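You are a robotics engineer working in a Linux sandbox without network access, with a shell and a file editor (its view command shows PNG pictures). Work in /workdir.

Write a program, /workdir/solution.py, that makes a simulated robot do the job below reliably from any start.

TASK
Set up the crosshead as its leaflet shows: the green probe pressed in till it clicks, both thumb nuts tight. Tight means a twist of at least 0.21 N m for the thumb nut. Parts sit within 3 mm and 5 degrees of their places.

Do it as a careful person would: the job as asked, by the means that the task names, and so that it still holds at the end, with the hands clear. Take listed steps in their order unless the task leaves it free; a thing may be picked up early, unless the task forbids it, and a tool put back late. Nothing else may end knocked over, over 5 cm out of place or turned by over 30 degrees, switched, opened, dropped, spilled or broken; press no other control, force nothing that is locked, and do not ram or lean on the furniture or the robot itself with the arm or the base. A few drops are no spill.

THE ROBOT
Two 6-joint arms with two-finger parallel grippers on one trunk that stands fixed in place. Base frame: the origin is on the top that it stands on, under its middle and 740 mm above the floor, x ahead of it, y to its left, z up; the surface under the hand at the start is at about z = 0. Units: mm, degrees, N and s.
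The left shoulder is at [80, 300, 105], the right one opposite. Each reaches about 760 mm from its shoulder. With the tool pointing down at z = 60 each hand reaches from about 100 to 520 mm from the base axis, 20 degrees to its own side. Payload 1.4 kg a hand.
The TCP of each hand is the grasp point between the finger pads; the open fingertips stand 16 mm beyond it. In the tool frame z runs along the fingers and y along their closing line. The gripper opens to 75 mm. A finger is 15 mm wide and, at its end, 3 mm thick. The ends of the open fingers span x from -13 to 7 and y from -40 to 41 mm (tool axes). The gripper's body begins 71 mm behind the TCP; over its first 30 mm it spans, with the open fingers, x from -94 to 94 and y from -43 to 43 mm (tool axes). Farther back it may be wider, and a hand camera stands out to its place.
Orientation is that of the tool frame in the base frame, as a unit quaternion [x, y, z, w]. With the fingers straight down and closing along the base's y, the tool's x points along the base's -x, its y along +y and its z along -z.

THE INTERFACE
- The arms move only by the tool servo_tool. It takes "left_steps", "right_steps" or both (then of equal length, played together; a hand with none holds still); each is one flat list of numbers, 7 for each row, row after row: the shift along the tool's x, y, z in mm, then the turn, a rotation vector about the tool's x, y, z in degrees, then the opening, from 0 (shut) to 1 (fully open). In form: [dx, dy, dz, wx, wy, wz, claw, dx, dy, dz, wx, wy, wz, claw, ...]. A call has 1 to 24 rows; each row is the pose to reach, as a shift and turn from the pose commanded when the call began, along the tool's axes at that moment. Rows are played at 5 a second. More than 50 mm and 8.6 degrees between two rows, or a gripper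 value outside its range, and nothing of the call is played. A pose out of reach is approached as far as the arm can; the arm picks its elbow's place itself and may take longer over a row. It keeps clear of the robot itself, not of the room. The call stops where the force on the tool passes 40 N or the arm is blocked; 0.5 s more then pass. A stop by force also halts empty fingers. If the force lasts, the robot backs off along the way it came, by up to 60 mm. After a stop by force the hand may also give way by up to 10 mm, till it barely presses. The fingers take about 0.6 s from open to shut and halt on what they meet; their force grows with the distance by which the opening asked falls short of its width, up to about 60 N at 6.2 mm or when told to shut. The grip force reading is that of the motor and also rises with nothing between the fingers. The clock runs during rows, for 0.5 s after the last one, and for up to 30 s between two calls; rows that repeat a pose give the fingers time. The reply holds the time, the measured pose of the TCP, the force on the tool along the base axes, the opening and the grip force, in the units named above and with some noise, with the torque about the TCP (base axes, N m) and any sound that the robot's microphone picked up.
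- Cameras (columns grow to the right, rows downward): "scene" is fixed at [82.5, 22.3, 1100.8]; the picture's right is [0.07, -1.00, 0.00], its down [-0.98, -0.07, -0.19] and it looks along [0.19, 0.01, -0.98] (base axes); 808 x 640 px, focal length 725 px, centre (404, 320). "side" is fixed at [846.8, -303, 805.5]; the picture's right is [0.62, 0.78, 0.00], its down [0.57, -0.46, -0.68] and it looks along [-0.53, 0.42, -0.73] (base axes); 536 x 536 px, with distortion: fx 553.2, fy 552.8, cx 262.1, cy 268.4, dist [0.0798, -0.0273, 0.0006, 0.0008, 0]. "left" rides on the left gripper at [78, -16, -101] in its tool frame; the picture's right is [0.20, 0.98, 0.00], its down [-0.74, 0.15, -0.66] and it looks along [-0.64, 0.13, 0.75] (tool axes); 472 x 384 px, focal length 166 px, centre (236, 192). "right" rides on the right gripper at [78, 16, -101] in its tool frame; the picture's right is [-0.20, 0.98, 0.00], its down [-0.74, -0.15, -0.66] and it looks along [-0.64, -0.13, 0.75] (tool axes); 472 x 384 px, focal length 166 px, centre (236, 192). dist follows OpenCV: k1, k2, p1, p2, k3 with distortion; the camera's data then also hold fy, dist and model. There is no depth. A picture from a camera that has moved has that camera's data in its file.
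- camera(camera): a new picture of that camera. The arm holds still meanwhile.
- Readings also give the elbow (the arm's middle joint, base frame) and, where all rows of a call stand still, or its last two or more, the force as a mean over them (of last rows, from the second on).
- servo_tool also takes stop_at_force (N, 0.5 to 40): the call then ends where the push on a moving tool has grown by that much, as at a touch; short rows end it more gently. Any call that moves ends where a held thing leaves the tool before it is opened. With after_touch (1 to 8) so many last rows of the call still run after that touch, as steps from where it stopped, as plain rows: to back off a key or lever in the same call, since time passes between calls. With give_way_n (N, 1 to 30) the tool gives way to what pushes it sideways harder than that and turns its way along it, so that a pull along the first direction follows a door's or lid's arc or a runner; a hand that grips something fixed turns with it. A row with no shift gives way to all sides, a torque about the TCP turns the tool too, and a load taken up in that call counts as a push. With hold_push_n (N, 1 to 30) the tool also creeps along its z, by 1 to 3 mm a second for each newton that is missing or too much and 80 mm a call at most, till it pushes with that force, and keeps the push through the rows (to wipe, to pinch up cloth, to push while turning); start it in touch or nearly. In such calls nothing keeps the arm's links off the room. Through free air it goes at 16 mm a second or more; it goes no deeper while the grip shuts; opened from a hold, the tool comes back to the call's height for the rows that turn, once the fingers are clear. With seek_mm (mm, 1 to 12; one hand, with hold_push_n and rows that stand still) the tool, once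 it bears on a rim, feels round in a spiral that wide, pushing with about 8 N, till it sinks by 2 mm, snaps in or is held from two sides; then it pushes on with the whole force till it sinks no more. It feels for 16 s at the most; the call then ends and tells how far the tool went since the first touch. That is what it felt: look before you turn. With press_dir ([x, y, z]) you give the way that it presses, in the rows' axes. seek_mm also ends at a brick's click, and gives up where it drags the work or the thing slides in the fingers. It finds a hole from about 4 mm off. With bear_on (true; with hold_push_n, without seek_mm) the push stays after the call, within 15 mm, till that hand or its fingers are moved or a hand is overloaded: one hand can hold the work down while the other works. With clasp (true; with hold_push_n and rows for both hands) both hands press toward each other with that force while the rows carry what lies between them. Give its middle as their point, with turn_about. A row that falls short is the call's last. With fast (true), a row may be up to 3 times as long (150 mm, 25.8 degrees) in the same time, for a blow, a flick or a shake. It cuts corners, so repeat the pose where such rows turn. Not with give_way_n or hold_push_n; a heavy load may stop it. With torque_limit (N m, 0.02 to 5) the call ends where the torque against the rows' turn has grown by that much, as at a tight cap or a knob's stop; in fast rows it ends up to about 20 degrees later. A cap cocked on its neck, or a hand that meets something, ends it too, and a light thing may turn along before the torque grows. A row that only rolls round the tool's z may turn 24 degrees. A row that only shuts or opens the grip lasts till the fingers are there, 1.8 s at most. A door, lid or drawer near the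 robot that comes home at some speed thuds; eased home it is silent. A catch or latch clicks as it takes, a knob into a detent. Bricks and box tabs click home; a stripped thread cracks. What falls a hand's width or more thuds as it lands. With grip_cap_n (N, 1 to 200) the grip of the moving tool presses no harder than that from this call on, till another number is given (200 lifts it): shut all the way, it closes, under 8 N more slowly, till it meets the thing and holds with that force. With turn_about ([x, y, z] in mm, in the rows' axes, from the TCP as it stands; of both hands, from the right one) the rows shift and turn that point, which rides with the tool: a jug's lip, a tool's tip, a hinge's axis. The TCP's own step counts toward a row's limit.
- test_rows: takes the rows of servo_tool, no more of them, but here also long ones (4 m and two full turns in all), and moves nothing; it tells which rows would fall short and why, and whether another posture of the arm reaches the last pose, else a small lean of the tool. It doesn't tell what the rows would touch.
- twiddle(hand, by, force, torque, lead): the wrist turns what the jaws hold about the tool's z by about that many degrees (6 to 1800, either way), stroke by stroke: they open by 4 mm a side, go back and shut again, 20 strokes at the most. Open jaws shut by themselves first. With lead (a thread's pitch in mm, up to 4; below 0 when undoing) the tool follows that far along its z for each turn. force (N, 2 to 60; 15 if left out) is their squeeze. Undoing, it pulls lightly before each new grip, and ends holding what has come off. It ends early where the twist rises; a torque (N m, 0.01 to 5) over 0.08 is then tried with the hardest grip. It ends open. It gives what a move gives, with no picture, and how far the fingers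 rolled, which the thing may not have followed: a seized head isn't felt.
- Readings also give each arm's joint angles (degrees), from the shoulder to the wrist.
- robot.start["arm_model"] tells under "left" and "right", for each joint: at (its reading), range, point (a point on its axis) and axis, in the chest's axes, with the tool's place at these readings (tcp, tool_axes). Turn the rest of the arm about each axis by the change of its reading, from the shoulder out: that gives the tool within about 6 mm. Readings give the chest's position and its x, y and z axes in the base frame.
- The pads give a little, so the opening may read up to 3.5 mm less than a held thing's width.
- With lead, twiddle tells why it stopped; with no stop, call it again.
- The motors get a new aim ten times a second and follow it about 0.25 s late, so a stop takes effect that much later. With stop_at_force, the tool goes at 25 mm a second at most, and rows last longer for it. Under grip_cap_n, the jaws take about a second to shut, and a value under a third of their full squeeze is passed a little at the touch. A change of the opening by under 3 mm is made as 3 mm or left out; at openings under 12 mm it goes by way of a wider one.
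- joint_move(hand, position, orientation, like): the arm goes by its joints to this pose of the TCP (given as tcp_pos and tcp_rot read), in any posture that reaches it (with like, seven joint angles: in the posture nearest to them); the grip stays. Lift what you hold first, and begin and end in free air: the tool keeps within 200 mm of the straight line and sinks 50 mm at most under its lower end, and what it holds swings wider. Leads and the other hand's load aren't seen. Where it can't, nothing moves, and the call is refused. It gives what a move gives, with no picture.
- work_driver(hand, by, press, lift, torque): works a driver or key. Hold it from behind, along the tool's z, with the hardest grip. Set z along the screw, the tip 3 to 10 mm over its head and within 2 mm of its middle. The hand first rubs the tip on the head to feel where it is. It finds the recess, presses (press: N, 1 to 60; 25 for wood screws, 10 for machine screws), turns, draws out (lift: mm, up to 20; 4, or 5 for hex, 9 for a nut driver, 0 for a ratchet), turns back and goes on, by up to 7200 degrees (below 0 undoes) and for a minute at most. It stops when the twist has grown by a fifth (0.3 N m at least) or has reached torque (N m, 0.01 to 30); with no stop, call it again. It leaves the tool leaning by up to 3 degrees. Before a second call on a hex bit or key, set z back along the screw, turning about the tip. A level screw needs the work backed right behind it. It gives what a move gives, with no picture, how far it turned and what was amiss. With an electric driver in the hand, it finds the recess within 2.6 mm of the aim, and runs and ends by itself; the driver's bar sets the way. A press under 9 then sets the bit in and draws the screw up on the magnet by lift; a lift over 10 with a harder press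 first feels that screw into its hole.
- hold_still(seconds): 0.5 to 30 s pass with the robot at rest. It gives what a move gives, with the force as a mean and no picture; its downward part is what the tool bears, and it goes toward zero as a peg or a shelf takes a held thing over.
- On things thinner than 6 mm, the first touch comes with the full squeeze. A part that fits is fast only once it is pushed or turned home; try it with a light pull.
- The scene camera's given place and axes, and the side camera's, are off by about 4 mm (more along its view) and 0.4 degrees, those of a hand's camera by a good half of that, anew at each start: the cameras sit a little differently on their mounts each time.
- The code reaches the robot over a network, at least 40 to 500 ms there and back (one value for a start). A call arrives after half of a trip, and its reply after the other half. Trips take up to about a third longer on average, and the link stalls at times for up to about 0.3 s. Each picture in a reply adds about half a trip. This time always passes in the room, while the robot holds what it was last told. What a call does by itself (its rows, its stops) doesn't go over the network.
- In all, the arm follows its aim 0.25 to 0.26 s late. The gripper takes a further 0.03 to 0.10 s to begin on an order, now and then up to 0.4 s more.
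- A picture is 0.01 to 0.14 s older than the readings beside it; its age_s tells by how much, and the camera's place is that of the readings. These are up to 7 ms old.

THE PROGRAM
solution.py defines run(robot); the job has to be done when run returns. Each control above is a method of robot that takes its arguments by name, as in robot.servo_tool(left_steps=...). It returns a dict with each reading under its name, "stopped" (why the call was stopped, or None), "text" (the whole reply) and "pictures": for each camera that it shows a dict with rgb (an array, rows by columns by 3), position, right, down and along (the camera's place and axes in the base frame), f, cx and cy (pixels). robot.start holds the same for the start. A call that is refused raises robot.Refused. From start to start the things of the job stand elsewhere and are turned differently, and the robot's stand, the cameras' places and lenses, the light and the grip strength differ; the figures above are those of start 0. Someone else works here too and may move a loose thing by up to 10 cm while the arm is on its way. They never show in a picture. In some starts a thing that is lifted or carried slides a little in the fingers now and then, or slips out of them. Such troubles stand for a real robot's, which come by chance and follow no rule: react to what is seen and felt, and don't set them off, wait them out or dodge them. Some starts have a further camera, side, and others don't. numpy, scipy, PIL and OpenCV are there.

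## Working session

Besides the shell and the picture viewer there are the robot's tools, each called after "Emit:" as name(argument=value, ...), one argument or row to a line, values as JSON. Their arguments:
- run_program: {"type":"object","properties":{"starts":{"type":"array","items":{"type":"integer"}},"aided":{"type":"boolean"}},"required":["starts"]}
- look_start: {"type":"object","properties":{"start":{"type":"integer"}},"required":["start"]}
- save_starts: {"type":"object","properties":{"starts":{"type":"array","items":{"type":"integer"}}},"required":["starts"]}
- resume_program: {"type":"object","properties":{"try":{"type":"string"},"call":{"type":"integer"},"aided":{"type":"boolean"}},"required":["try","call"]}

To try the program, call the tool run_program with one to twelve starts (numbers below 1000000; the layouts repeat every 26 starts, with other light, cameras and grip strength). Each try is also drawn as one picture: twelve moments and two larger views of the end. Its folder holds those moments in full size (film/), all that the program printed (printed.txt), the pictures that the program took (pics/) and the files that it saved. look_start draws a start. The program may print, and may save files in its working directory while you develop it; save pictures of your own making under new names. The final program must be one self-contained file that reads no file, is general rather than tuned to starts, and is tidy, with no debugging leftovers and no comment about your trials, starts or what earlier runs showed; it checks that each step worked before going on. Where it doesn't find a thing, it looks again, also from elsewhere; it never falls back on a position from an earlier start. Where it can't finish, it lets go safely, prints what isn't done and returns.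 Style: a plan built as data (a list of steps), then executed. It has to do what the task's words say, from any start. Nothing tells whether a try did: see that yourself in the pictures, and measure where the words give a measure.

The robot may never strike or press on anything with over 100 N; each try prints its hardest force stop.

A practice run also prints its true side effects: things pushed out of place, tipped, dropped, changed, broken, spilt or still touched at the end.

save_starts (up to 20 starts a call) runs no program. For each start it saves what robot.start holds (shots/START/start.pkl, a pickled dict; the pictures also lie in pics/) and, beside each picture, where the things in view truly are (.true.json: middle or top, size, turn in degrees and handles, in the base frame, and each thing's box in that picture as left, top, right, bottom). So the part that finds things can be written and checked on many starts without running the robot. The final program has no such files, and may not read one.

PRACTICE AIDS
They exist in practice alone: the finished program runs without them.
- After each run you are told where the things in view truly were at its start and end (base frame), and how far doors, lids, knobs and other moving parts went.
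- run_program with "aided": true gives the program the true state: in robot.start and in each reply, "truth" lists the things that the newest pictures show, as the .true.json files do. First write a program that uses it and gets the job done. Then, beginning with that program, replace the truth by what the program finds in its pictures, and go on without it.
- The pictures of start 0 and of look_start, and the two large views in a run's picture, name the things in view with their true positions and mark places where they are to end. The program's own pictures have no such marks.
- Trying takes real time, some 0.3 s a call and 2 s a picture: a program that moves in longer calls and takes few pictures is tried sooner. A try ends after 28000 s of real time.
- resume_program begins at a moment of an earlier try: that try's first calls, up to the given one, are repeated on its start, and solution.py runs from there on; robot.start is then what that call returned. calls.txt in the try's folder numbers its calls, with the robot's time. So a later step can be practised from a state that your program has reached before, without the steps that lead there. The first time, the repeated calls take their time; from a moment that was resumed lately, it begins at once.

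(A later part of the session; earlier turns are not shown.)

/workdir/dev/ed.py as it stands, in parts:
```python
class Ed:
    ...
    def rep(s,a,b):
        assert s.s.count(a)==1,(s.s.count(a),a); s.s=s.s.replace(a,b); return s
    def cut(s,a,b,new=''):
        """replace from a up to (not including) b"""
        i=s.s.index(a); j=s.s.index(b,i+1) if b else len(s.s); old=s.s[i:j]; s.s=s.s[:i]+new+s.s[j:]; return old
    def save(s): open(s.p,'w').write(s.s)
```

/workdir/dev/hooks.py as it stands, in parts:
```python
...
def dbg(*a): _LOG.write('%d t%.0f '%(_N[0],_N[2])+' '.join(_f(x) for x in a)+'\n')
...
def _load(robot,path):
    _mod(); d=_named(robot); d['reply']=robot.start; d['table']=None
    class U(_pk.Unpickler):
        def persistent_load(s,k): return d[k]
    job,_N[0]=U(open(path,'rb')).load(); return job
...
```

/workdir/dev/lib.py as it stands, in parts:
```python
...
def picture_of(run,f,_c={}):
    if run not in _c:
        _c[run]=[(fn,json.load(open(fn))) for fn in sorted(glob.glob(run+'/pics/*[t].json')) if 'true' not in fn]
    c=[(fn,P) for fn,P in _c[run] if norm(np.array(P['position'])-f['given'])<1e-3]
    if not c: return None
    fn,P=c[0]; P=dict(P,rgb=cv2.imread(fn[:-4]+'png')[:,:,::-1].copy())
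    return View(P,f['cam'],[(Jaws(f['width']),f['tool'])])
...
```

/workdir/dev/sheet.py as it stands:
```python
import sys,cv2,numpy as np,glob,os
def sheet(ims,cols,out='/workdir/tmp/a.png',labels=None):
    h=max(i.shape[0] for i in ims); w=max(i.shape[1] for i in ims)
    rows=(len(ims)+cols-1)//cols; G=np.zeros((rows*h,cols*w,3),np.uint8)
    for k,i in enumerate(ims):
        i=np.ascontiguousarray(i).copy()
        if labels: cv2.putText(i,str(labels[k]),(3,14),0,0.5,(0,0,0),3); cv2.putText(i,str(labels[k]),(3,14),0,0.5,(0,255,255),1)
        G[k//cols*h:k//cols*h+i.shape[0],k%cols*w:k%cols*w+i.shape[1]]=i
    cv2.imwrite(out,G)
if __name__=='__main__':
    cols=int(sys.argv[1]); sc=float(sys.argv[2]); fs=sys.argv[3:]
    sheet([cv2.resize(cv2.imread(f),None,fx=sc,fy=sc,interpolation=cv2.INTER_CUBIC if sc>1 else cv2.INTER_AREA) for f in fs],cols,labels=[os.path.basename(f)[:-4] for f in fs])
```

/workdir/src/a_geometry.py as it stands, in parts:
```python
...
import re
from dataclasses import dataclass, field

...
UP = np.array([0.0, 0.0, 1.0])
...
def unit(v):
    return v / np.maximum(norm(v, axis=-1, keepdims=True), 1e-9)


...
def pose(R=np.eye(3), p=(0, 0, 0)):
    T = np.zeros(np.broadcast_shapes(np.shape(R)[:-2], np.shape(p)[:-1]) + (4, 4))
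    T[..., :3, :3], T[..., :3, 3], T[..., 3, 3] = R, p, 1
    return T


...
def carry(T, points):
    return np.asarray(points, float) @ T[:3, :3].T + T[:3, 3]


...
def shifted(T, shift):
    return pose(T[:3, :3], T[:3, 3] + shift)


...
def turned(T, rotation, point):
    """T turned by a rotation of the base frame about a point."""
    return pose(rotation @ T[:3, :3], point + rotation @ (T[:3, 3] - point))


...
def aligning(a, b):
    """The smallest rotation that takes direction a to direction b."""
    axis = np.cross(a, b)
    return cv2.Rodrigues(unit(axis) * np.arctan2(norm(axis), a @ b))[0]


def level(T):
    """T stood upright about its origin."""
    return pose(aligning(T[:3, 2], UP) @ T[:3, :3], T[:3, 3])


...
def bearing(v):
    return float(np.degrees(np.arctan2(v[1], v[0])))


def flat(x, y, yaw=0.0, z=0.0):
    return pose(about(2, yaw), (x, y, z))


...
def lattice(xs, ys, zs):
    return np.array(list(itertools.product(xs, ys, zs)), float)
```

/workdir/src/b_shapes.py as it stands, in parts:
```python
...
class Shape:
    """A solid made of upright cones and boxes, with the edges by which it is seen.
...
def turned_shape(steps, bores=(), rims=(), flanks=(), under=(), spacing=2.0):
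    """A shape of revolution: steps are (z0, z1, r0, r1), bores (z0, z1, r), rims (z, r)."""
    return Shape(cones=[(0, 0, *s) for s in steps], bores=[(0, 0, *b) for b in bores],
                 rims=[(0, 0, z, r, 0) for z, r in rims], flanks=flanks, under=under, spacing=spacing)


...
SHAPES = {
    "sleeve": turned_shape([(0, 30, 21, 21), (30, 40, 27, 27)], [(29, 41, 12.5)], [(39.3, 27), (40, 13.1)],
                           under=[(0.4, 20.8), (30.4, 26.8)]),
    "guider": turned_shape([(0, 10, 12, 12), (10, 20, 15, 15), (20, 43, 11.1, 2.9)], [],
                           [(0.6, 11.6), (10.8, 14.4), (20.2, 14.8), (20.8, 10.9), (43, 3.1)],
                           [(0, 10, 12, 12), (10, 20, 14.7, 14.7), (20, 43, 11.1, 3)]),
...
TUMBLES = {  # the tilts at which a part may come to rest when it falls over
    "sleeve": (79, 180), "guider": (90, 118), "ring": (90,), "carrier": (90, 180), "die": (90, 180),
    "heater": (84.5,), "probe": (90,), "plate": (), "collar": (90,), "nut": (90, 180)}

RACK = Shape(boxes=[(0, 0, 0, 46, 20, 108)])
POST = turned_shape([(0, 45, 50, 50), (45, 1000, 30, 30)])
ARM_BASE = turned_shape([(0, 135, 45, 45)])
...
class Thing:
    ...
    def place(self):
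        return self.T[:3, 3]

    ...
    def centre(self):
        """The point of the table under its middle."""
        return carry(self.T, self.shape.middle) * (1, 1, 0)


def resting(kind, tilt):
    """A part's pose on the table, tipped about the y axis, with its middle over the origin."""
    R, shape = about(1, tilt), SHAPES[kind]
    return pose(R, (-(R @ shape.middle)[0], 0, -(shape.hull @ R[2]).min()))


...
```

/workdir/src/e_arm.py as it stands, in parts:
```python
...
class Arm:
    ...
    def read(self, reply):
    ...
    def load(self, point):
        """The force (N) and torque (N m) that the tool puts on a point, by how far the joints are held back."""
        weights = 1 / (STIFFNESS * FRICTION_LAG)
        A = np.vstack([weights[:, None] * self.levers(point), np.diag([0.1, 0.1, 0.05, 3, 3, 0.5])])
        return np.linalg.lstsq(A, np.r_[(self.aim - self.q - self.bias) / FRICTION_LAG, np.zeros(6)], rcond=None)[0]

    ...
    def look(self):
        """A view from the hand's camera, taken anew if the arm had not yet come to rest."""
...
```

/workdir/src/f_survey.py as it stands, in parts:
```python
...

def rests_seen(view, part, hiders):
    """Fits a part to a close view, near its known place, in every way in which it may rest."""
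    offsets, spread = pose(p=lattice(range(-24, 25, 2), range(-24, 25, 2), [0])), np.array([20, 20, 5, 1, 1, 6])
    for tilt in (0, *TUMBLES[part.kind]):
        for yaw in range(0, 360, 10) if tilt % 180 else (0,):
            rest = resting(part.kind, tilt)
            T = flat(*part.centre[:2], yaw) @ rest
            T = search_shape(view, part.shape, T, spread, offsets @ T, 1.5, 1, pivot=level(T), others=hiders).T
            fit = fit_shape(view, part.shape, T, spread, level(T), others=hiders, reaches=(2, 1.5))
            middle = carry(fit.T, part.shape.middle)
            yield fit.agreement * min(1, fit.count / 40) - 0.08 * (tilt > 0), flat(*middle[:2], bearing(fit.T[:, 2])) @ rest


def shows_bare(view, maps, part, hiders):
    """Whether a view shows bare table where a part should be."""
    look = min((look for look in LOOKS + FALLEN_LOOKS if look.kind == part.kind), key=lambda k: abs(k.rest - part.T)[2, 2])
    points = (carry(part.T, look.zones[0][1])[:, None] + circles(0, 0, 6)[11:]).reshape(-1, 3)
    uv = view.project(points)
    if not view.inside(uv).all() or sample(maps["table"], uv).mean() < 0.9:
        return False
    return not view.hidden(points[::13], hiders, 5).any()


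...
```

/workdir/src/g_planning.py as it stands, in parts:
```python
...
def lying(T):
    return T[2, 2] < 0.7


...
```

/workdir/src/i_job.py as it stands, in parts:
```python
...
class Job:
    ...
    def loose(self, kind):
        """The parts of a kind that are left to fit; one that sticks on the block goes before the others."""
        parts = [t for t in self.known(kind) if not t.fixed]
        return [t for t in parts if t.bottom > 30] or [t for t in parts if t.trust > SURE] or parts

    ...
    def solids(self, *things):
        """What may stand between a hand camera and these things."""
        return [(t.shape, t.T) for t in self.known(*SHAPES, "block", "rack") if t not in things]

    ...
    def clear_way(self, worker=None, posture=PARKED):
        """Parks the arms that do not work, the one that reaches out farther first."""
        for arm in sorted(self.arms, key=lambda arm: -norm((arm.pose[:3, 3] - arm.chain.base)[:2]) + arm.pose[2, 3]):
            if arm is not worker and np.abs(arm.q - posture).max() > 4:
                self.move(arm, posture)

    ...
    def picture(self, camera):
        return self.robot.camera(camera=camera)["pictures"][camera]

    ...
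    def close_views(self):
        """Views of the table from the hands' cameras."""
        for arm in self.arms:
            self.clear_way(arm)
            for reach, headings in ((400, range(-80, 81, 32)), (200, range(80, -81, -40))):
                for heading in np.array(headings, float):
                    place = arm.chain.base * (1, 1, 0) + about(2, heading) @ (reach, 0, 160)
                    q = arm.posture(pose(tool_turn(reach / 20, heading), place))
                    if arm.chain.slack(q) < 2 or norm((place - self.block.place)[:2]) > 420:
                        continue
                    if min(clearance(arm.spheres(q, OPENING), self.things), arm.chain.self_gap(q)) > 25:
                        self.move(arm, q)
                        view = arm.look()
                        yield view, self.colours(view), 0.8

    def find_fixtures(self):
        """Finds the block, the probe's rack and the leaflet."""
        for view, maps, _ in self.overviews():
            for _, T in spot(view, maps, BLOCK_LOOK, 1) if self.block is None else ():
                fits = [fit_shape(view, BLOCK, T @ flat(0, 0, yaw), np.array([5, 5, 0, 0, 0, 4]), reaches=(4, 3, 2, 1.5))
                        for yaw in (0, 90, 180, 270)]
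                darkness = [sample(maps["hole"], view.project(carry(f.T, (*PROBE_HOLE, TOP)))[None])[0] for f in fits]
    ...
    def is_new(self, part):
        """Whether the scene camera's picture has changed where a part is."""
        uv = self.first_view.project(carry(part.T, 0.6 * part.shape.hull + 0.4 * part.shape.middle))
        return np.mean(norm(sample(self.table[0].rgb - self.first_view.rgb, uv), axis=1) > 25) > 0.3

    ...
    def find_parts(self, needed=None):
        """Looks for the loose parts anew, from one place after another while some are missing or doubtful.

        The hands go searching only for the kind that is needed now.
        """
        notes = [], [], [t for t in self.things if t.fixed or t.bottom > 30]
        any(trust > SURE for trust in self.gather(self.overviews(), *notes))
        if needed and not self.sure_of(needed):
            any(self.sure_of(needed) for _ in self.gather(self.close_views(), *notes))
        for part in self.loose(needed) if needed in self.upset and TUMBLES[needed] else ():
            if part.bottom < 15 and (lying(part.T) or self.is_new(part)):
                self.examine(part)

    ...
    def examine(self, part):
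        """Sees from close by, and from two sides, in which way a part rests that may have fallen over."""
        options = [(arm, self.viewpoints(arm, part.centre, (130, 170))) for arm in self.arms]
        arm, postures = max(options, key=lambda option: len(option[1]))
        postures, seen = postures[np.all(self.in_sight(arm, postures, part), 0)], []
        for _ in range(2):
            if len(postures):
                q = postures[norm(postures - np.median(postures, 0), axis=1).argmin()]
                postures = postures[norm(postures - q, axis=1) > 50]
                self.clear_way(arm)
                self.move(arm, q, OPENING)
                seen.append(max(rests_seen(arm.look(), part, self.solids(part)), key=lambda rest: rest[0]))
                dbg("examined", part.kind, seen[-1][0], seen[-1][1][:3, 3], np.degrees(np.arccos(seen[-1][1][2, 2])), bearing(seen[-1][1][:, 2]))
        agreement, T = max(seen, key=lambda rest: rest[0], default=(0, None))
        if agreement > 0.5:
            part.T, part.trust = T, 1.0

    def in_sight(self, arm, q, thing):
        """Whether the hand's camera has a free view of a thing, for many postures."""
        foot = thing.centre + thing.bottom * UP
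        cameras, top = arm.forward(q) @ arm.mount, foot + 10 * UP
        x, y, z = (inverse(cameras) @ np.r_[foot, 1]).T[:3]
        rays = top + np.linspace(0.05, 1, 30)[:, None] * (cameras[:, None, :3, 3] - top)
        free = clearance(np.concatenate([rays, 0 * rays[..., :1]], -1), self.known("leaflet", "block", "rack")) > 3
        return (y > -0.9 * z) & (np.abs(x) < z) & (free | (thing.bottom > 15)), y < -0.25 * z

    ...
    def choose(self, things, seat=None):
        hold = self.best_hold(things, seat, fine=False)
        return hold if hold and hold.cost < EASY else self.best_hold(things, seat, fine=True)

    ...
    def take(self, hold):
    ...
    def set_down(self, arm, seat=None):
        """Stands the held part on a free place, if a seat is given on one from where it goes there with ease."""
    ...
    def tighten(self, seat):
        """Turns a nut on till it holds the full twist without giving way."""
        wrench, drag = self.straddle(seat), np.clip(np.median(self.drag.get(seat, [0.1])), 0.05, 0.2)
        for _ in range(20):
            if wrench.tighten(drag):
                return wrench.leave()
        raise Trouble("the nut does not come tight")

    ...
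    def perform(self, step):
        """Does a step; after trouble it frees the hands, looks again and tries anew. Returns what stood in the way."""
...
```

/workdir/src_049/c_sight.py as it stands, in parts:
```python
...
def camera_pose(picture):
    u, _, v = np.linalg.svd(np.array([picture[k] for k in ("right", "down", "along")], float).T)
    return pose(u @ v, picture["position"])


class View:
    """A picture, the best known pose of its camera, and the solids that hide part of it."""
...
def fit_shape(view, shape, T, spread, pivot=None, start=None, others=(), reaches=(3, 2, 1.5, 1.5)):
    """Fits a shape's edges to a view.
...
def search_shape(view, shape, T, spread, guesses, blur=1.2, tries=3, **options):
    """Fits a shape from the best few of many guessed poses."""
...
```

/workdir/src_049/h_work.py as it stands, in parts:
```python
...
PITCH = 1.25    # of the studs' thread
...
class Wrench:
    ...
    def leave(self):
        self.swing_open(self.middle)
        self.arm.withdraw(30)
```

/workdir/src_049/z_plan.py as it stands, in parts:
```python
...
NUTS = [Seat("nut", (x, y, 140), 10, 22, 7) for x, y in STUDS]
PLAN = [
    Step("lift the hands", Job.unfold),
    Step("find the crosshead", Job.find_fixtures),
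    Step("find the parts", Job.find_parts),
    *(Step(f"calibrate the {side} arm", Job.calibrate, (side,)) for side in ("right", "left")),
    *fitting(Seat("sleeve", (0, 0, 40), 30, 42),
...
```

```bash
cd /workdir/dev; cat > t65.py <<'E'
from lib import *
import sys
kind=sys.argv[1]; variant=int(sys.argv[2])
pos,neg=[],[]
for run in ('052_start4','052_start9','052_start1','047_start1'):
    for f in pickle.load(open(f'/workdir/runs/{run}/fits.pkl','rb')):
        if f['tag']=='view '+kind and f['T'][2,2]<-0.9: pos.append((picture_of('/workdir/runs/'+run,f),f['T'],run[-2:]+':%d'%f['i']))
for run in sorted(glob.glob('/workdir/runs/050_*')+glob.glob('/workdir/runs/045_*')):
    for f in pickle.load(open(run+'/fits.pkl','rb')):
        if f['tag']=='locate '+kind and f['T'][2,2]>0.9 and f['agree']>0.5 and f['T'][2,3]<10:
            v=picture_of(run,f)
            if v is not None: neg.append((v,f['T'],run[-3:]+':%d'%f['i']))
neg=neg[::max(1,len(neg)//50)]
V={'nut':[turned_shape([(0,4,8,8),(4,5.6,8,14.9),(5.6,14,15,15)],[(-1,15,4)],[(5.6,14.7),(13.7,14.5),(14.5,3.9)],[(5.6,13,14.5,14.5)],[(2.2,7.7),(0,3.8)]),
          turned_shape([(0,4,8,8),(4,5.6,8,14.9),(5.6,14,15,15)],[(-1,15,4)],[(5.6,14.7),(13.7,14.5),(14.5,3.9)],[(5.6,13,14.5,14.5)],[(1,7.7),(0,3.8)])],
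   'die':[turned_shape([(0,17,16,16),(17,26,9,9)],[(-1,8,8)],[(17,16),(26,8.6),(26,2.3)],under=[(0.8,16),(0,8)])],
   'carrier':[turned_shape([(0,5,15,15),(5,22,27,27)],[(-1,23,11.5),(12,23,16.5)],[(5.7,26.3),(21.7,26.7),(21.7,16.3)],[(5,22,26.6,26.6)],[(2,14.3),(0.2,11.1)]),
              turned_shape([(0,5,15,15),(5,22,27,27)],[(-1,23,11.5),(12,23,16.5)],[(5.7,26.3),(21.7,26.7),(21.7,16.3)],[(5,22,26.6,26.6)],[(0.8,14.5),(0.2,11.1)])],
   'sleeve':[turned_shape([(0,30,21,21),(30,40,27,27)],[(29,41,12.5)],[(39.3,27),(40,13.1)],under=[(0.3,20),(30.4,26.8),(1,3.5)])]}
SHAPES[kind]=V[kind][variant]; TUMBLES[kind]=(180,)
for name,data in (('pos',pos),('neg',neg)):
    out=[]
    for v,T,tag in data:
        th=Thing(kind,SHAPES[kind],shifted(T,(5,-6,0)))
        a=[r[0] for r in rests_seen(v,th,[])]
        out.append((a[1]+0.08-a[0],a[0],a[1]+0.08,tag))
    out.sort()
    print(kind,variant,name,len(out),' '.join('%.2f(%.2f)'%(o[0],o[2]) for o in (out if name=='pos' else out[-14:])), 'median %.2f'%np.median([o[0] for o in out]))
E
for k in "nut 0" "nut 1" "die 0" "carrier 0" "carrier 1" "sleeve 0"; do python t65.py $k > "/tmp/t65_$k.txt" 2>&1 & done; wait; cat /tmp/t65_*.txt
```

```text
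carrier 0 pos 18 0.05(0.73) 0.08(0.86) 0.08(0.73) 0.09(0.76) 0.09(0.74) 0.12(0.78) 0.14(0.86) 0.14(0.80) 0.14(0.82) 0.15(0.82) 0.15(0.73) 0.17(0.80) 0.17(0.91) 0.18(0.78) 0.20(0.77) 0.20(0.82) 0.22(0.79) 0.27(0.86) median 0.15
carrier 0 neg 49 -0.11(0.64) -0.08(0.70) -0.07(0.56) -0.07(0.71) -0.07(0.57) -0.06(0.62) -0.06(0.72) -0.05(0.72) -0.05(0.67) -0.04(0.56) -0.04(0.73) -0.03(0.72) 0.01(0.57) 0.02(0.76) median -0.19
carrier 1 pos 18 -0.02(0.66) -0.02(0.63) 0.01(0.66) 0.05(0.71) 0.06(0.66) 0.09(0.66) 0.09(0.76) 0.09(0.76) 0.09(0.68) 0.10(0.67) 0.11(0.78) 0.11(0.84) 0.14(0.80) 0.17(0.75) 0.19(0.97) 0.21(0.95) 0.21(0.85) 0.23(0.85) median 0.10
carrier 1 neg 49 -0.17(0.61) -0.16(0.72) -0.16(0.60) -0.14(0.53) -0.10(0.68) -0.10(0.53) -0.09(0.68) -0.08(0.70) -0.08(0.52) -0.07(0.65) -0.07(0.70) -0.06(0.69) -0.02(0.53) -0.00(0.74) median -0.23
die 0 pos 12 -0.03(0.72) 0.03(0.73) 0.07(0.75) 0.09(0.79) 0.12(0.73) 0.12(0.81) 0.12(0.88) 0.13(0.72) 0.16(0.79) 0.21(0.81) 0.23(0.86) 0.30(0.86) median 0.12
die 0 neg 49 -0.44(0.53) -0.44(0.56) -0.43(0.44) -0.40(0.47) -0.39(0.54) -0.39(0.56) -0.37(0.56) -0.37(0.60) -0.37(0.57) -0.36(0.58) -0.35(0.56) -0.34(0.63) -0.33(0.62) -0.14(0.86) median -0.49
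nut 0 pos 15 0.04(0.88) 0.06(0.80) 0.06(0.71) 0.06(0.76) 0.07(0.95) 0.09(0.86) 0.09(0.85) 0.11(0.95) 0.13(0.95) 0.14(0.96) 0.16(0.94) 0.17(0.95) 0.18(0.93) 0.19(0.95) 0.21(0.94) median 0.11
nut 0 neg 98 -0.20(0.34) -0.20(0.69) -0.20(0.62) -0.20(0.55) -0.19(0.76) -0.19(0.53) -0.19(0.58) -0.16(0.59) -0.14(0.35) -0.13(0.59) -0.11(0.77) -0.01(0.59) -0.01(0.59) 0.42(0.42) median -0.27
nut 1 pos 15 -0.03(0.85) -0.02(0.82) -0.02(0.81) -0.01(0.64) -0.01(0.81) 0.01(0.76) 0.01(0.86) 0.03(0.72) 0.07(0.84) 0.07(0.86) 0.08(0.83) 0.09(0.85) 0.10(0.82) 0.14(0.91) 0.17(0.95) median 0.03
nut 1 neg 98 -0.22(0.53) -0.21(0.63) -0.20(0.72) -0.18(0.54) -0.15(0.74) -0.14(0.73) -0.13(0.78) -0.11(0.76) -0.09(0.64) -0.07(0.74) -0.06(0.42) -0.01(0.59) -0.01(0.59) 0.42(0.42) median -0.30
sleeve 0 pos 6 0.39(0.89) 0.40(0.98) 0.42(0.88) 0.47(0.99) 0.47(0.98) 0.56(0.99) median 0.44
sleeve 0 neg 56 -0.41(0.40) -0.40(0.28) -0.39(0.35) -0.38(0.35) -0.37(0.39) -0.36(0.42) -0.36(0.42) -0.35(0.41) -0.34(0.42) -0.34(0.33) -0.34(0.44) -0.34(0.36) -0.33(0.49) -0.32(0.48) median -0.48
```

```bash
cd /workdir/dev; cat > t66.py <<'E'
from lib import *
import sys
kind=sys.argv[1]
V={'nut':[turned_shape([(0,4,8,8),(4,5.6,8,14.9),(5.6,14,15,15)],[(-1,15,4)],[(5.6,14.7),(13.7,14.5),(14.5,3.9)],[(5.6,13,14.5,14.5)],[(2.2,7.7),(0,3.8)]),
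          turned_shape([(0,4,8,8),(4,5.6,8,14.9),(5.6,14,15,15)],[(-1,15,4)],[(5.6,14.3),(13.7,14.5),(14.5,3.9)],[(5.6,13,14.5,14.5)],[(2.2,7.7),(0,3.8)]),
          turned_shape([(0,4,8,8),(4,14,15,15)],[(-1,15,4)],[(5.5,14),(13.7,14.5),(14.5,3.9)],[(4,13,14.5,14.5)],[(2.2,7.7),(0,3.8)])]}
for tag in ('locate','grip','inspect'):
    rows=[]
    for run in sorted(glob.glob('/workdir/runs/050_*')):
        for f in pickle.load(open(run+'/fits.pkl','rb')):
            if f['tag']==tag+' '+kind and f['agree']>0.5 and f['T'][2,2]>0.9:
                v=picture_of(run,f)
                if v is None: continue
                T=f['T']; sp=np.array([3,3,0.3,.3,.3,0]); r=[]
                u=unit((v.T[:3,3]-T[:3,3])*(1,1,0))
                for sh in [SHAPES[kind]]+V[kind]:
                    g=fit_shape(v,sh,T,sp); r.append((g.agreement,g.count,(g.T[:3,3]-T[:3,3])@u))
                rows.append(r)
    print(tag,len(rows)); print(np.mean(rows,0))
E
python t66.py nut
```

```text
locate 58
[[ 0.94 59.36  0.  ]
 [ 0.86 75.67 -0.19]
 [ 0.91 69.21 -0.06]
 [ 0.93 58.45  0.01]]
grip 96
[[ 0.77 68.15  0.02]
 [ 0.7  81.72 -0.31]
 [ 0.75 77.2  -0.13]
 [ 0.75 65.88 -0.01]]
inspect 48
[[ 0.9  62.94 -0.03]
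 [ 0.85 79.77 -0.18]
 [ 0.89 73.25 -0.08]
 [ 0.89 62.15 -0.04]]
```

```bash
cd /workdir/dev; python - <<'E'
s=open('t65.py').read()
s=s.replace("[(1,7.7),(0,3.8)])],","""[(1,7.7),(0,3.8)]),
turned_shape([(0,4,8,8),(4,5.6,8,14.9),(5.6,14,15,15)],[(-1,15,4)],[(5.6,14.3),(13.7,14.5),(14.5,3.9)],[(5.6,13,14.5,14.5)],[(2.2,7.7),(0,3.8)]),
turned_shape([(0,4,8,8),(4,14,15,15)],[(-1,15,4)],[(5.5,14),(13.7,14.5),(14.5,3.9)],[(4,13,14.5,14.5)],[(2.2,7.7),(0,3.8)]),
turned_shape([(0,4,8,8),(4,14,15,15)],[(-1,15,4)],[(5.5,14),(13.7,14.5),(14.5,3.9)],[(4,13,14.5,14.5)],[(2.2,7.7),(0,3.8),(5.6,14.9)]),
turned_shape([(0,4.8,8,8),(4.8,14,15,15)],[(-1,15,4)],[(5.5,14),(13.7,14.5),(14.5,3.9)],[(4,13,14.5,14.5)],[(2.2,7.7),(0,3.8),(5.6,14.9)])],""")
open('t65.py','w').write(s)
E
rm /tmp/t65_*; for k in "nut 2" "nut 3" "nut 4" "nut 5"; do python t65.py $k > "/tmp/t65_$k.txt" 2>&1 & done; wait; cat /tmp/t65_*.txt
```

```text
nut 2 pos 15 -0.14(0.71) -0.07(0.77) -0.05(0.78) 0.02(0.86) 0.04(0.89) 0.04(0.87) 0.07(0.84) 0.07(0.95) 0.08(0.94) 0.08(0.93) 0.09(0.94) 0.10(0.95) 0.11(0.94) 0.13(0.91) 0.14(0.89) median 0.07
nut 2 neg 98 -0.24(0.47) -0.23(0.69) -0.22(0.35) -0.21(0.67) -0.21(0.70) -0.21(0.68) -0.20(0.35) -0.19(0.74) -0.18(0.73) -0.18(0.61) -0.14(0.37) 0.09(0.54) 0.09(0.54) 0.46(0.46) median -0.34
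nut 3 pos 15 -0.26(0.60) -0.23(0.59) -0.18(0.68) -0.08(0.74) -0.01(0.78) -0.01(0.83) 0.01(0.85) 0.02(0.83) 0.02(0.85) 0.03(0.85) 0.05(0.85) 0.08(0.89) 0.11(0.92) 0.12(0.99) 0.13(0.86) median 0.02
nut 3 neg 98 -0.36(0.51) -0.34(0.56) -0.34(0.64) -0.34(0.47) -0.34(0.66) -0.30(0.67) -0.24(0.44) -0.20(0.45) -0.14(0.40) 0.04(0.73) 0.26(0.63) 0.27(0.49) 0.27(0.49) 0.45(0.45) median -0.53
nut 4 pos 15 -0.22(0.64) -0.16(0.66) -0.12(0.74) -0.02(0.80) 0.04(0.88) 0.04(0.82) 0.05(0.86) 0.05(0.88) 0.06(0.87) 0.06(0.90) 0.07(0.89) 0.08(0.88) 0.10(0.91) 0.11(0.98) 0.19(0.92) median 0.05
nut 4 neg 98 -0.34(0.61) -0.33(0.57) -0.33(0.64) -0.31(0.58) -0.31(0.37) -0.28(0.61) -0.27(0.38) -0.22(0.73) -0.21(0.61) -0.18(0.37) -0.08(0.63) 0.36(0.58) 0.36(0.58) 0.45(0.45) median -0.52
nut 5 pos 15 -0.15(0.71) -0.06(0.78) -0.03(0.83) -0.03(0.80) 0.03(0.85) 0.03(0.85) 0.03(0.87) 0.04(0.86) 0.05(0.84) 0.05(0.89) 0.06(0.87) 0.06(0.87) 0.08(0.95) 0.08(0.88) 0.14(0.88) median 0.04
nut 5 neg 98 -0.25(0.74) -0.24(0.74) -0.20(0.73) -0.18(0.78) -0.18(0.71) -0.18(0.71) -0.18(0.77) -0.17(0.37) -0.17(0.70) -0.16(0.73) -0.11(0.66) 0.37(0.59) 0.40(0.62) 0.45(0.45) median -0.37
```

```bash
cd /workdir/dev; head -30 ../src/a_geometry.py; cat > /tmp/e.py <<'E'
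from ed import Ed
e=Ed('b_')
e.rep('''
RACK = Shape(''','''OVERTURNED = {  # the edges that parts show when they stand upside down
    "sleeve": replace(SHAPES["sleeve"], under=[(0.3, 20), (30.4, 26.8), (1, 3.5)]),
    "carrier": replace(SHAPES["carrier"], under=[(2, 14.3), (0.2, 11.1)]),
    "die": replace(SHAPES["die"], bores=[(0, 0, -1, 8, 8)], under=[(0.8, 16), (0, 8)]),
    "nut": turned_shape([(0, 4, 8, 8), (4, 5.6, 8, 14.9), (5.6, 14, 15, 15)], [(-1, 15, 4)],
                        [(5.6, 14.7), (13.7, 14.5), (14.5, 3.9)], [(5.6, 13, 14.5, 14.5)], [(2.2, 7.7), (0, 3.8)])}

RACK = Shape(''')
e.save()
e=Ed('a_')
e.rep("from dataclasses import dataclass, field","from dataclasses import dataclass, field, replace")
e.save()
e=Ed('f_')
e.cut('def rests_seen(','def shows_bare(','''def rest_seen(view, part, tilt, hiders):
    """The part as it fits a close view best, near its known place, if it rests at a tilt; the trust tells how well."""
    offsets, spread = pose(p=lattice(range(-24, 25, 2), range(-24, 25, 2), [0])), np.array([20, 20, 5, 1, 1, 6])
    shape, rest, found = (OVERTURNED if tilt == 180 else SHAPES)[part.kind], resting(part.kind, tilt), []
    for yaw in range(0, 360, 10) if tilt % 180 else (0,):
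        T = flat(*part.centre[:2], yaw) @ rest
        T = search_shape(view, shape, T, spread, offsets @ T, 1.5, 1, pivot=level(T), others=hiders).T
        fit = fit_shape(view, shape, T, spread, level(T), others=hiders, reaches=(2, 1.5))
        T = flat(*carry(fit.T, shape.middle)[:2], bearing(fit.T[:, 2]) if tilt % 180 else 0) @ rest
        handicap = 0.08 if tilt % 180 else 0.02 * (tilt > 0)
        found.append(Thing(part.kind, shape, T, trust=fit.agreement * min(1, fit.count / 40) - handicap))
    return max(found, key=lambda t: t.trust)


''')
e.save()
e=Ed('i_')
e.cut('''                seen.append(max(rests_seen(''','''    def in_sight(''','''                view = arm.look()
                seen.append([rest_seen(view, part, tilt, self.solids(part)) for tilt in (0, *TUMBLES[part.kind])])
                dbg("examined", part.kind, *[(round(t.trust, 2), t.place.round().tolist(), round(bearing(t.T[:, 2]))) for t in seen[-1]])
        likeliest = max(zip(*seen), key=lambda rests: sum(t.trust ** 3 for t in rests), default=())
        best = max(likeliest, key=lambda t: t.trust, default=None)
        if best and best.trust > 0.5:
            part.T, part.shape, part.trust = best.T, best.shape, 1.0

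''')
e.rep("if part.bottom < 15 and (lying(part.T) or self.is_new(part)):","if part.bottom < 15 and (needed in OVERTURNED or lying(part.T) or self.is_new(part)):")
e.rep('''        for _ in range(20):
            if wrench.tighten(drag):
                return wrench.leave()
''','''        while self.turned[seat] < 2.5 * seat.rest / PITCH * 360:
            if wrench.tighten(drag):
                return wrench.leave()
            self.turned[seat] += wrench.first - wrench.last
''')
e.save()
E
PYTHONPATH=.:$PYTHONPATH python /tmp/e.py; cat e9.py; cat build.py; grep -n "def level" -A8 ../src/a_geometry.py; tail -3 ../runs/052_start4/calls.txt ../runs/052_start9/calls.txt ../runs/052_start1/calls.txt
```

```text
"""Sets up the extrusion crosshead as its leaflet shows.

Units are mm, degrees, N and s. A pose is a 4 x 4 matrix in the base frame.
"""
import contextlib
import functools
import itertools
import re
from dataclasses import dataclass, field

import cv2
import numpy as np
from scipy.optimize import least_squares
from scipy.spatial.transform import Rotation

# ---------------------------------------------------------------- geometry

UP = np.array([0.0, 0.0, 1.0])
norm = np.linalg.norm


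def unit(v):
    return v / np.maximum(norm(v, axis=-1, keepdims=True), 1e-9)


def about(axis, degrees):
    """Rotation matrices about a coordinate axis (0, 1 or 2), for one angle or many."""
    a = np.radians(degrees)
    i, j = (axis + 1) % 3, (axis + 2) % 3
    R = np.zeros(np.shape(a) + (3, 3))
def _first(job,run):
    import glob,json
    f=sorted(glob.glob('/workdir/runs/%s/pics/*_scene.png'%run))[1]
    P=json.load(open(f[:-3]+'json')); P['rgb']=cv2.imread(f)[:,:,::-1].copy(); job.first_view=View(P,camera_pose(P))
def devrun(robot):
    run='047_start4'
    job=_load(robot,'/workdir/runs/%s/state_laid.pkl'%run); job.upset=set(); _first(job,run); job.doubts=[]
    for a in job.arms: a.read(robot.start)
    job.find_parts()
    for k in range(5,10): dbg('RESULT',job.perform(PLAN[k]))
    job.clear_way()
"""build.py [final | extra.py]"""
import glob,sys,re
src='\n\n\n'.join(open(f).read().strip('\n') for f in sorted(glob.glob('/workdir/src/*.py')))+'\n'
a=sys.argv[1] if len(sys.argv)>1 else ''
if a=='final': src=re.sub(r'(?m)^ *dbg(_fit)?\(.*\n','',src)
else: src="import os; os.environ['OMP_NUM_THREADS']=os.environ['OPENBLAS_NUM_THREADS']='1'\n"+src+'\n\n'+open('/workdir/dev/hooks.py').read()+(open(a).read() if a else '')
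open('/workdir/solution.py','w').write(src); compile(src,'s','exec'); print(len(src.splitlines()),'lines')
85:def level(T):
86-    """T stood upright about its origin."""
87-    return pose(aligning(T[:3, 2], UP) @ T[:3, :3], T[:3, 3])
88-
89-
90-def wrap(degrees):
91-    return (degrees + 180) % 360 - 180
92-
93-tail: option used in invalid context -- 3
```

```bash
cd /workdir/dev; grep -n "def aligning" -A8 ../src/a_geometry.py; cat > /tmp/e.py <<'E'
from ed import Ed
e=Ed('a_')
e.rep('''def level(T):
    """T stood upright about its origin."""
    return pose(aligning(T[:3, 2], UP) @ T[:3, :3], T[:3, 3])
''','''def lying(T):
    return T[2, 2] < 0.7


def upside_down(T):
    return T[2, 2] < -0.7


def level(T):
    """T stood plumb about its origin."""
    return pose(aligning(T[:3, 2], -UP if upside_down(T) else UP) @ T[:3, :3], T[:3, 3])
''')
e.save()
e=Ed('g_')
e.rep('''def lying(T):
    return T[2, 2] < 0.7


''','')
e.rep('''def upside_down(T):
    return T[2, 2] < -0.7


''','')
e.save()
E
PYTHONPATH=.:$PYTHONPATH python /tmp/e.py; for s in 1 4 9; do tail -n 2 ../runs/052_start$s/calls.txt; done; cat hooks.py | head -80
cat > e9.py <<'E'
def _first(job,run):
    import glob,json
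    f=sorted(glob.glob('/workdir/runs/%s/pics/*_scene.png'%run))[1]
    P=json.load(open(f[:-3]+'json')); P['rgb']=cv2.imread(f)[:,:,::-1].copy(); job.first_view=View(P,camera_pose(P))
def devrun(robot):
    run=RUN
    job=_load(robot,'/workdir/runs/%s/state_end.pkl'%run); job.upset={'sleeve','carrier','die','nut'}; _first(job,run); job.doubts=[]
    for a in job.arms: a.read(robot.start)
    for k in range(5,10):
        seat=PLAN[k].arguments[0]
        if seat.kind in job.upset: job.find_parts(seat.kind)
        dbg('RESULT',k,job.perform(PLAN[k]))
    job.find_parts('nut')
    for n in job.loose('nut'):
        for _ in range(4):
            if lying(n.T):
                h=job.choose([n]); job.take(h); job.set_down(h.arm,NUTS[0])
        dbg('NUT',n.T[2,2])
    job.clear_way(); job.picture('scene')
E
(echo "RUN='052_start4'"; cat e9.py) > /tmp/e9.py; cd ..; python dev/build.py /tmp/e9.py
```

```text
79:def aligning(a, b):
80-    """The smallest rotation that takes direction a to direction b."""
81-    axis = np.cross(a, b)
82-    return cv2.Rodrigues(unit(axis) * np.arctan2(norm(axis), a @ b))[0]
83-
84-
85-def level(T):
86-    """T stood upright about its origin."""
87-    return pose(aligning(T[:3, 2], UP) @ T[:3, :3], T[:3, 3])
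238 500.8 s servo_tool
239 502.3 s servo_tool
245 481.5 s camera
246 487.2 s servo_tool
284 528.5 s servo_tool
285 532.0 s servo_tool
import time as _t, pickle as _pk, traceback as _tb
np.set_printoptions(precision=2,suppress=True,linewidth=220)
_LOG=open('log.txt','w',buffering=1); _N=[0,0,0.]; _T0=_t.time(); _FITS=[]
def _f(a):
    if isinstance(a,(float,np.floating)): return '%.2f'%a
    if isinstance(a,list): return '['+' '.join(_f(x) for x in a)+']'
    return str(a)
def dbg(*a): _LOG.write('%d t%.0f '%(_N[0],_N[2])+' '.join(_f(x) for x in a)+'\n')
def dbg_fit(tag,view,shape,fit,others):
    _N[1]+=1; dbg('#%d'%_N[1],tag,'agree %.2f n %d'%(fit.agreement,fit.count))
    c=view.project(carry(fit.T,shape.middle+(UP*0 if shape is not BLOCK else UP*0))); d=norm(view.T[:3,3]-carry(fit.T,shape.middle)); half=float(np.clip(1.3*shape.reach*view.focal[0]/d,28,130)); k=160/half
    M=np.array([[k,0,k*(half-c[0])],[0,k,k*(half-c[1])]],float)
    im=cv2.warpAffine((255*(np.clip(view.rgb,0,255)/255)**.8).astype(np.uint8)[:,:,::-1].copy(),M,(320,320),flags=cv2.INTER_CUBIC)
    o=Outline(view,shape,fit.T,others)
    if len(o.points):
        for p in o.at(fit.T)[0]@M[:,:2].T+M[:,2]: cv2.circle(im,tuple(np.round(p*4).astype(int)),4,(0,0,255),-1,cv2.LINE_AA,2)
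    cv2.putText(im,'%s %.2f'%(tag,fit.agreement),(3,314),0,.5,(0,255,255),1); cv2.imwrite('f%03d.jpg'%_N[1],im,[cv2.IMWRITE_JPEG_QUALITY,92])
    _FITS.append(dict(truth=_TR.get('now'),given=view.given,i=_N[1],call=_N[0],tag=tag,cam=view.T.copy(),T=fit.T.copy(),tool=view.hiders[0][1] if view.hiders else None,width=2*view.hiders[0][0].half if view.hiders else None,agree=fit.agreement))
_TR={}
_KEYS={'stopped','text','pictures','truth'}
class _Robot:
    def __init__(s,r): s._r=r; s.start=r.start; s.Refused=r.Refused
    def __getattr__(s,n):
        f=getattr(s._r,n)
        def g(**k):
            r=f(**k); _N[0]+=1; _N[2]=r.get('clock',_N[2])
            if r.get('stopped'): dbg('STOPPED',r['stopped'])
            for key in r:
                if key not in _KEYS and key not in s.start and not any(w in key for w in ('mean force','joints allow','taken','stopped in','stops so far')) and n!='test_rows': dbg('KEY',n,key,str(r[key])[:200])
            if 'truth' in r and r.get('pictures'):
                _TR['now']=r['truth']
                for t in r['truth']:
                    old=[o for o in _TR.setdefault(t['name'],[]) if norm(np.subtract(o[:3],t['centre']))<2.5 and abs(o[3]-t['tilt'])<3]
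                    if not old:
                        _TR[t['name']].append([*t['centre'],t['tilt']])
                        if _N[0]>3: dbg('TRUTH',t['name'],np.array(t['centre']),t['tilt'])
            return r
        return g
import sys as _sys, types as _ty
def _named(robot): return dict(SHAPES,BLOCK=BLOCK,RACK=RACK,POST=POST,LEAFLET=LEAFLET,ARM_BASE=ARM_BASE,robot=robot)
def _mod(): m=_ty.ModuleType(__name__); m.__dict__.update(globals()); _sys.modules[__name__]=m
def _dump(job,name):
    _mod(); ids={id(v):k for k,v in _named(job.robot).items()}
    ids.update({id(a.reply):'reply' for a in job.arms})
    if job.table: ids[id(job.table)]='table'; ids[id(job.first_view)]='table'
    class P(_pk.Pickler):
        def persistent_id(s,o): return ids.get(id(o))
    P(open('state_%s.pkl'%name,'wb')).dump((job,_N[0])); dbg('STATE',name,'call',_N[0])
def _load(robot,path):
    _mod(); d=_named(robot); d['reply']=robot.start; d['table']=None
    class U(_pk.Unpickler):
        def persistent_load(s,k): return d[k]
    job,_N[0]=U(open(path,'rb')).load(); return job
_perform=Job.perform
def _perf(job,step):
    _dump(job,[i for i,x in enumerate(PLAN) if x is step][0]); return _perform(job,step)
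Job.perform=_perf
_run=run
def run(robot):
    try: globals().get('devrun',_run)(_Robot(robot))
    except Exception: dbg(_tb.format_exc()); print(_tb.format_exc()[-400:])
    finally: _pk.dump(_FITS,open('fits.pkl','wb')); dbg('END real %.0f'%(_t.time()-_T0))
_vinit=View.__init__
def _vi(s,p,*a): _vinit(s,p,*a); s.given=np.array(p['position'])
View.__init__=_vi
_cal=Arm.calibrate
def _c(arm,*a): _cal(arm,*a); arm.sightings[-1].lag=arm.aim-arm.q; arm.sightings[-1].held=arm.held and arm.held.kind
Arm.calibrate=_c
2302 lines
```

Emit:
resume_program(
  try="052_start4",
  call=246,
  aided=true,
)

```text
start 4: the program ran to its end; ended at 1433 s after 440 calls; force stops 0; side effects: none; picture: runs/053_start4/film.png
truly, at the start (base frame, mm): flow sleeve middle [173.0, -169.0, 20.0], turned 45.0 degrees; brass guider middle [466.0, 116.0, 22.0], turned -100.0 degrees; melt ring middle [464.0, -92.0, 8.0], turned 154.0 degrees; die carrier middle [248.0, 129.0, 11.0], turned -57.0 degrees; nosed die middle [139.0, -50.0, 13.0], turned 78.0 degrees; clamp plate middle [488.0, -562.0, 5.0], turned -147.0 degrees; thrust collar middle [361.0, -53.0, 5.0], turned 89.0 degrees; thrust collar middle [313.0, -321.0, 5.0], turned -44.0 degrees; cartridge heater middle [170.0, -255.0, 29.0], turned -1.0 degrees; cartridge heater middle [353.0, -353.0, 29.0], turned 2.0 degrees; cartridge heater middle [542.0, -228.0, 29.0], turned -32.0 degrees; cartridge heater middle [261.0, -372.0, 29.0], turned 33.0 degrees; thumb nut middle [480.0, -208.0, 7.0], turned 173.0 degrees; thumb nut middle [524.0, -364.0, 7.0], turned 151.0 degrees; heat probe middle [470.0, -305.0, 45.0], turned -90.0 degrees; tooling clipboard middle [650.0, 305.0, 6.0], turned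 -83.0 degrees
truly, at the end (base frame, mm): flow sleeve middle [325.0, -175.0, 60.0], turned 44.0 degrees; brass guider middle [324.0, -175.0, 90.0], turned -9.0 degrees; melt ring middle [324.0, -174.0, 88.0], turned -157.0 degrees; die carrier middle [324.0, -174.0, 101.0], turned -105.0 degrees; nosed die middle [324.0, -173.0, 117.0], turned 41.0 degrees; clamp plate middle [488.0, -562.0, 5.0], turned -147.0 degrees; thrust collar middle [361.0, -53.0, 5.0], turned 89.0 degrees; thrust collar middle [313.0, -321.0, 5.0], turned -44.0 degrees; cartridge heater middle [170.0, -255.0, 29.0], turned -1.0 degrees; cartridge heater middle [353.0, -353.0, 29.0], turned 2.0 degrees; cartridge heater middle [542.0, -228.0, 29.0], turned -32.0 degrees; cartridge heater middle [261.0, -372.0, 29.0], turned 33.0 degrees; thumb nut middle [482.0, -207.0, 7.0], turned 174.0 degrees; thumb nut middle [524.0, -364.0, 7.0], turned 151.0 degrees; heat probe middle [470.0, -305.0, 45.0], turned -90.0 degrees
```

```bash
cd /workdir; grep -E "TROUBLE|STOPPED| hold |found|examined|RESULT|set down|TRUTH|NUT|Error|rake|verified" runs/053_start4/log.txt | cut -c1-190 | grep -v "found .* of 1[0-9]"
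```

```text
252 t518 examined sleeve (0.42, [509.0, -11.0, 0.0], 0) (0.5, [521.0, 11.0, 21.0], -114) (0.88, [511.0, -2.0, 40.0], 0)
254 t521 examined sleeve (0.36, [521.0, 5.0, 0.0], 0) (0.39, [519.0, 16.0, 21.0], -98) (0.74, [514.0, 0.0, 40.0], 0)
254 t521 hold sleeve right 5.08 tilt -135 [ 5.3   0.   34.11] 10 bank -0.00
264 t546 TROUBLE the fingers missed the sleeve
274 t582 examined sleeve (0.43, [533.0, 6.0, 0.0], 0) (0.46, [517.0, -16.0, 21.0], 55) (0.88, [524.0, 3.0, 40.0], 0)
276 t585 examined sleeve (0.29, [525.0, -3.0, 0.0], 0) (0.41, [523.0, -15.0, 21.0], 64) (0.72, [527.0, 5.0, 40.0], 0)
276 t585 hold sleeve left 4.98 tilt -135 [ 5.3   0.   34.11] -50 bank 0.00
284 t599 TROUBLE the fingers missed the sleeve
295 t636 examined sleeve (0.5, [543.0, -1.0, 0.0], 0) (0.49, [525.0, 4.0, 21.0], -29) (0.86, [536.0, -7.0, 40.0], 0)
297 t639 examined sleeve (0.38, [544.0, 2.0, 0.0], 0) (0.49, [522.0, -10.0, 21.0], 39) (0.75, [538.0, -5.0, 40.0], 0)
297 t639 hold sleeve left 5.57 tilt -135 [ 5.3   0.   34.11] 0 bank 0.00
312 t656 set down [180.18  73.    20.78] 60.00 [99 99 99 99 99 99 99 99 99 24.81 99 23.59 24.10 99 25.76 99 23.95 99 24.00 99 25.04 29.91 29.06 25.06 23.93 99 24.01 99 24.45 26.98]
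325 t687 hold sleeve left 17.05 tilt 68 [ 6.7   0.   37.08] 60 -65 bank -0.00
328 t696 TROUBLE the sleeve is not where it was seen
341 t748 examined sleeve (0.26, [183.0, 78.0, 0.0], 0) (0.68, [174.0, 62.0, 21.0], 55) (0.3, [199.0, 62.0, 40.0], 0)
343 t752 examined sleeve (0.32, [184.0, 88.0, 0.0], 0) (0.7, [180.0, 62.0, 21.0], 58) (0.31, [196.0, 80.0, 40.0], 0)
343 t752 hold sleeve left 13.95 tilt 68 [ 6.7   0.   37.08] 58 -65 bank 0.00
375 t797 verified sleeve 0.82 79 0.26 [0.82 0.21 0.26 0.32 0.29 0.35 0.29 0.26 0.24 0.34 0.08]
375 t797 RESULT 5 None
375 t797 hold guider left 17.58 tilt -33 [-3.58  0.   16.03] 85 -180 bank 0.00
406 t845 verified guider 1.00 102 0.22 [1.00 1.00 0.95 0.73 0.51]
406 t845 RESULT 6 None
406 t845 hold ring right 3.53 tilt 10 [-0.69  0.    3.96] 30 80 bank 0.00
438 t894 verified ring 0.79 100 0.40 [0.75 0.79 0.28 0.32]
438 t894 RESULT 7 None
445 t923 examined carrier (0.7, [368.0, 63.0, 0.0], 0) (0.36, [351.0, 67.0, 27.0], -9) (0.92, [368.0, 63.0, 22.0], 0)
447 t926 examined carrier (0.75, [370.0, 63.0, 0.0], 0) (0.32, [349.0, 84.0, 27.0], -45) (0.87, [370.0, 63.0, 22.0], 0)
447 t926 hold carrier left 3.63 tilt 152 [ 2.92  0.   16.54] -140 bank 0.00
457 t942 TRUTH flow sleeve [ 325. -175.   60.] 0
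457 t942 TRUTH brass guider [ 325. -175.   90.] 0
457 t942 TRUTH melt ring [ 325. -175.   88.] 0
457 t942 TRUTH die carrier [365.  58.  32.] 179
457 t942 TRUTH nosed die [ 251. -483.   13.] 180
457 t942 TRUTH clamp plate [ 488. -562.    5.] 0
457 t942 TRUTH thrust collar [361. -53.   5.] 0
457 t942 TRUTH thrust collar [ 313. -321.    5.] 0
457 t942 TRUTH cartridge heater [ 170. -255.   29.] 0
457 t942 TRUTH cartridge heater [ 353. -353.   29.] 0
457 t942 TRUTH cartridge heater [ 542. -228.   29.] 0
457 t942 TRUTH cartridge heater [ 261. -372.   29.] 0
457 t942 TRUTH thumb nut [ 482. -207.    7.] 0
457 t942 TRUTH thumb nut [ 524. -364.    7.] 0
457 t942 TRUTH heat probe [ 470. -305.   45.] 0
457 t942 TRUTH crosshead leaflet [ 675. -166.  133.] 0
462 t942 set down [151.57   7.07  27.  ] 134.99 [99 99 99 99 99 99 99 11.47 99 99 99 99 99 99 99 99 99 99 99 12.40 99 12.06 99 99 99 99 99 99 99 99]
464 t958 TRUTH die carrier [155.  -1.  45.] 102
472 t968 hold carrier right 12.64 tilt 65 [ 6.5   0.   12.98] -50 80 bank -0.02
477 t984 TRUTH die carrier [133.  15.  11.] 0
477 t984 TROUBLE the carrier is not where it was seen
486 t1016 examined carrier (0.96, [135.0, 22.0, 0.0], 0) (0.44, [125.0, -1.0, 27.0], 68) (0.79, [135.0, 22.0, 22.0], 0)
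488 t1020 examined carrier (0.99, [135.0, 22.0, 0.0], 0) (0.43, [131.0, 38.0, 27.0], -80) (0.76, [135.0, 22.0, 22.0], 0)
491 t1020 hold carrier right 3.04 tilt 10 [-0.69  0.    8.96] 60 70 bank 0.00
504 t1044 TRUTH die carrier [133.  14.  32.] 1
506 t1050 TRUTH die carrier [ 323. -177.  133.] 1
508 t1052 TRUTH die carrier [ 325. -175.  112.] 1
514 t1058 TRUTH die carrier [ 324. -175.  101.] 1
518 t1063 verified carrier 0.79 102 -0.39 [0.79 0.79 0.13]
518 t1063 RESULT 8 None
524 t1088 examined die (0.67, [250.0, -481.0, 0.0], 0) (0.47, [239.0, -477.0, 16.0], -19) (0.74, [250.0, -481.0, 26.0], 0)
526 t1091 examined die (0.79, [256.0, -481.0, 0.0], 0) (0.57, [245.0, -476.0, 16.0], -26) (0.78, [253.0, -480.0, 26.0], 0)
526 t1091 hold die right 2.07 tilt 148 [ 3.58  0.   10.97] -150 bank 0.00
537 t1109 STOPPED stopped in row 5 (right hand): the held thing left the tool; the commanded pose is now the measured one
537 t1109 TROUBLE the die slipped out of the fingers
547 t1136 examined die (0.71, [251.0, -483.0, 0.0], 0) (0.42, [242.0, -480.0, 16.0], -27) (0.76, [251.0, -482.0, 26.0], 0)
549 t1139 examined die (0.79, [255.0, -483.0, 0.0], 0) (0.61, [245.0, -481.0, 16.0], -13) (0.81, [253.0, -483.0, 26.0], 0)
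549 t1139 hold die right 2.19 tilt 148 [ 3.58  0.   10.97] 40 bank -0.00
559 t1153 TRUTH nosed die [ 252. -485.   43.] 180
562 t1153 set down [ 147. -120.   16.] 180.00 [99 99 99 99 99 99 99 99 99 99 99 99 99 99 99 99 99 99 99 99 99 99 99 99 99 99 99 99 99 99]
564 t1169 TRUTH nosed die [ 153. -124.   44.] 101
571 t1178 hold die right 10.45 tilt 100 [7.41 0.   7.61] 0 bank 0.00
573 t1182 TRUTH nosed die [ 153. -131.   15.] 90
573 t1182 TROUBLE the die is not where it was seen
591 t1243 TRUTH tooling clipboard [650. 305.   6.] 0
614 t1302 examined die (0.42, [154.0, -124.0, 0.0], 0) (0.69, [141.0, -128.0, 16.0], 1) (0.33, [155.0, -122.0, 26.0], 0)
616 t1306 examined die (0.37, [150.0, -121.0, 0.0], 0) (0.51, [141.0, -128.0, 16.0], 4) (0.36, [150.0, -121.0, 26.0], 0)
616 t1306 hold die right 10.44 tilt 90 [ 6.5  0.  16. ] 1 bank 0.00
629 t1325 TRUTH nosed die [ 154. -130.   52.] 90
629 t1325 set down [273.5   18.74  16.  ] 60.00 [99 8.81]
631 t1330 TRUTH nosed die [277.  25.  53.] 90
637 t1339 hold die left 8.79 tilt 60 [ 6.    0.   15.26] 60 -90 bank 0.00
642 t1354 TRUTH nosed die [278.  27.  16.] 90
652 t1365 TRUTH nosed die [276.  30.  47.] 89
655 t1372 TRUTH nosed die [ 324. -171.  125.] 2
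657 t1374 TRUTH nosed die [ 324. -173.  127.] 1
666 t1384 TRUTH nosed die [ 324. -173.  117.] 0
670 t1388 verified die 0.81 39 0.23 [0.81 0.41 0.19 0.37]
670 t1388 RESULT 9 None
677 t1414 examined nut (1.0, [525.0, -361.0, 0.0], 0) (0.54, [534.0, -371.0, 15.0], 134) (0.6, [527.0, -363.0, 14.0], 0)
679 t1418 examined nut (0.96, [526.0, -362.0, 0.0], 0) (0.51, [538.0, -355.0, 15.0], -150) (0.45, [524.0, -363.0, 14.0], 0)
681 t1421 examined nut (0.98, [484.0, -205.0, 0.0], 0) (0.53, [474.0, -194.0, 15.0], -56) (0.63, [486.0, -203.0, 14.0], 0)
683 t1425 examined nut (0.95, [484.0, -206.0, 0.0], 0) (0.52, [494.0, -217.0, 15.0], 148) (0.59, [485.0, -204.0, 14.0], 0)
683 t1425 NUT 1.00
683 t1425 NUT 1.00
```

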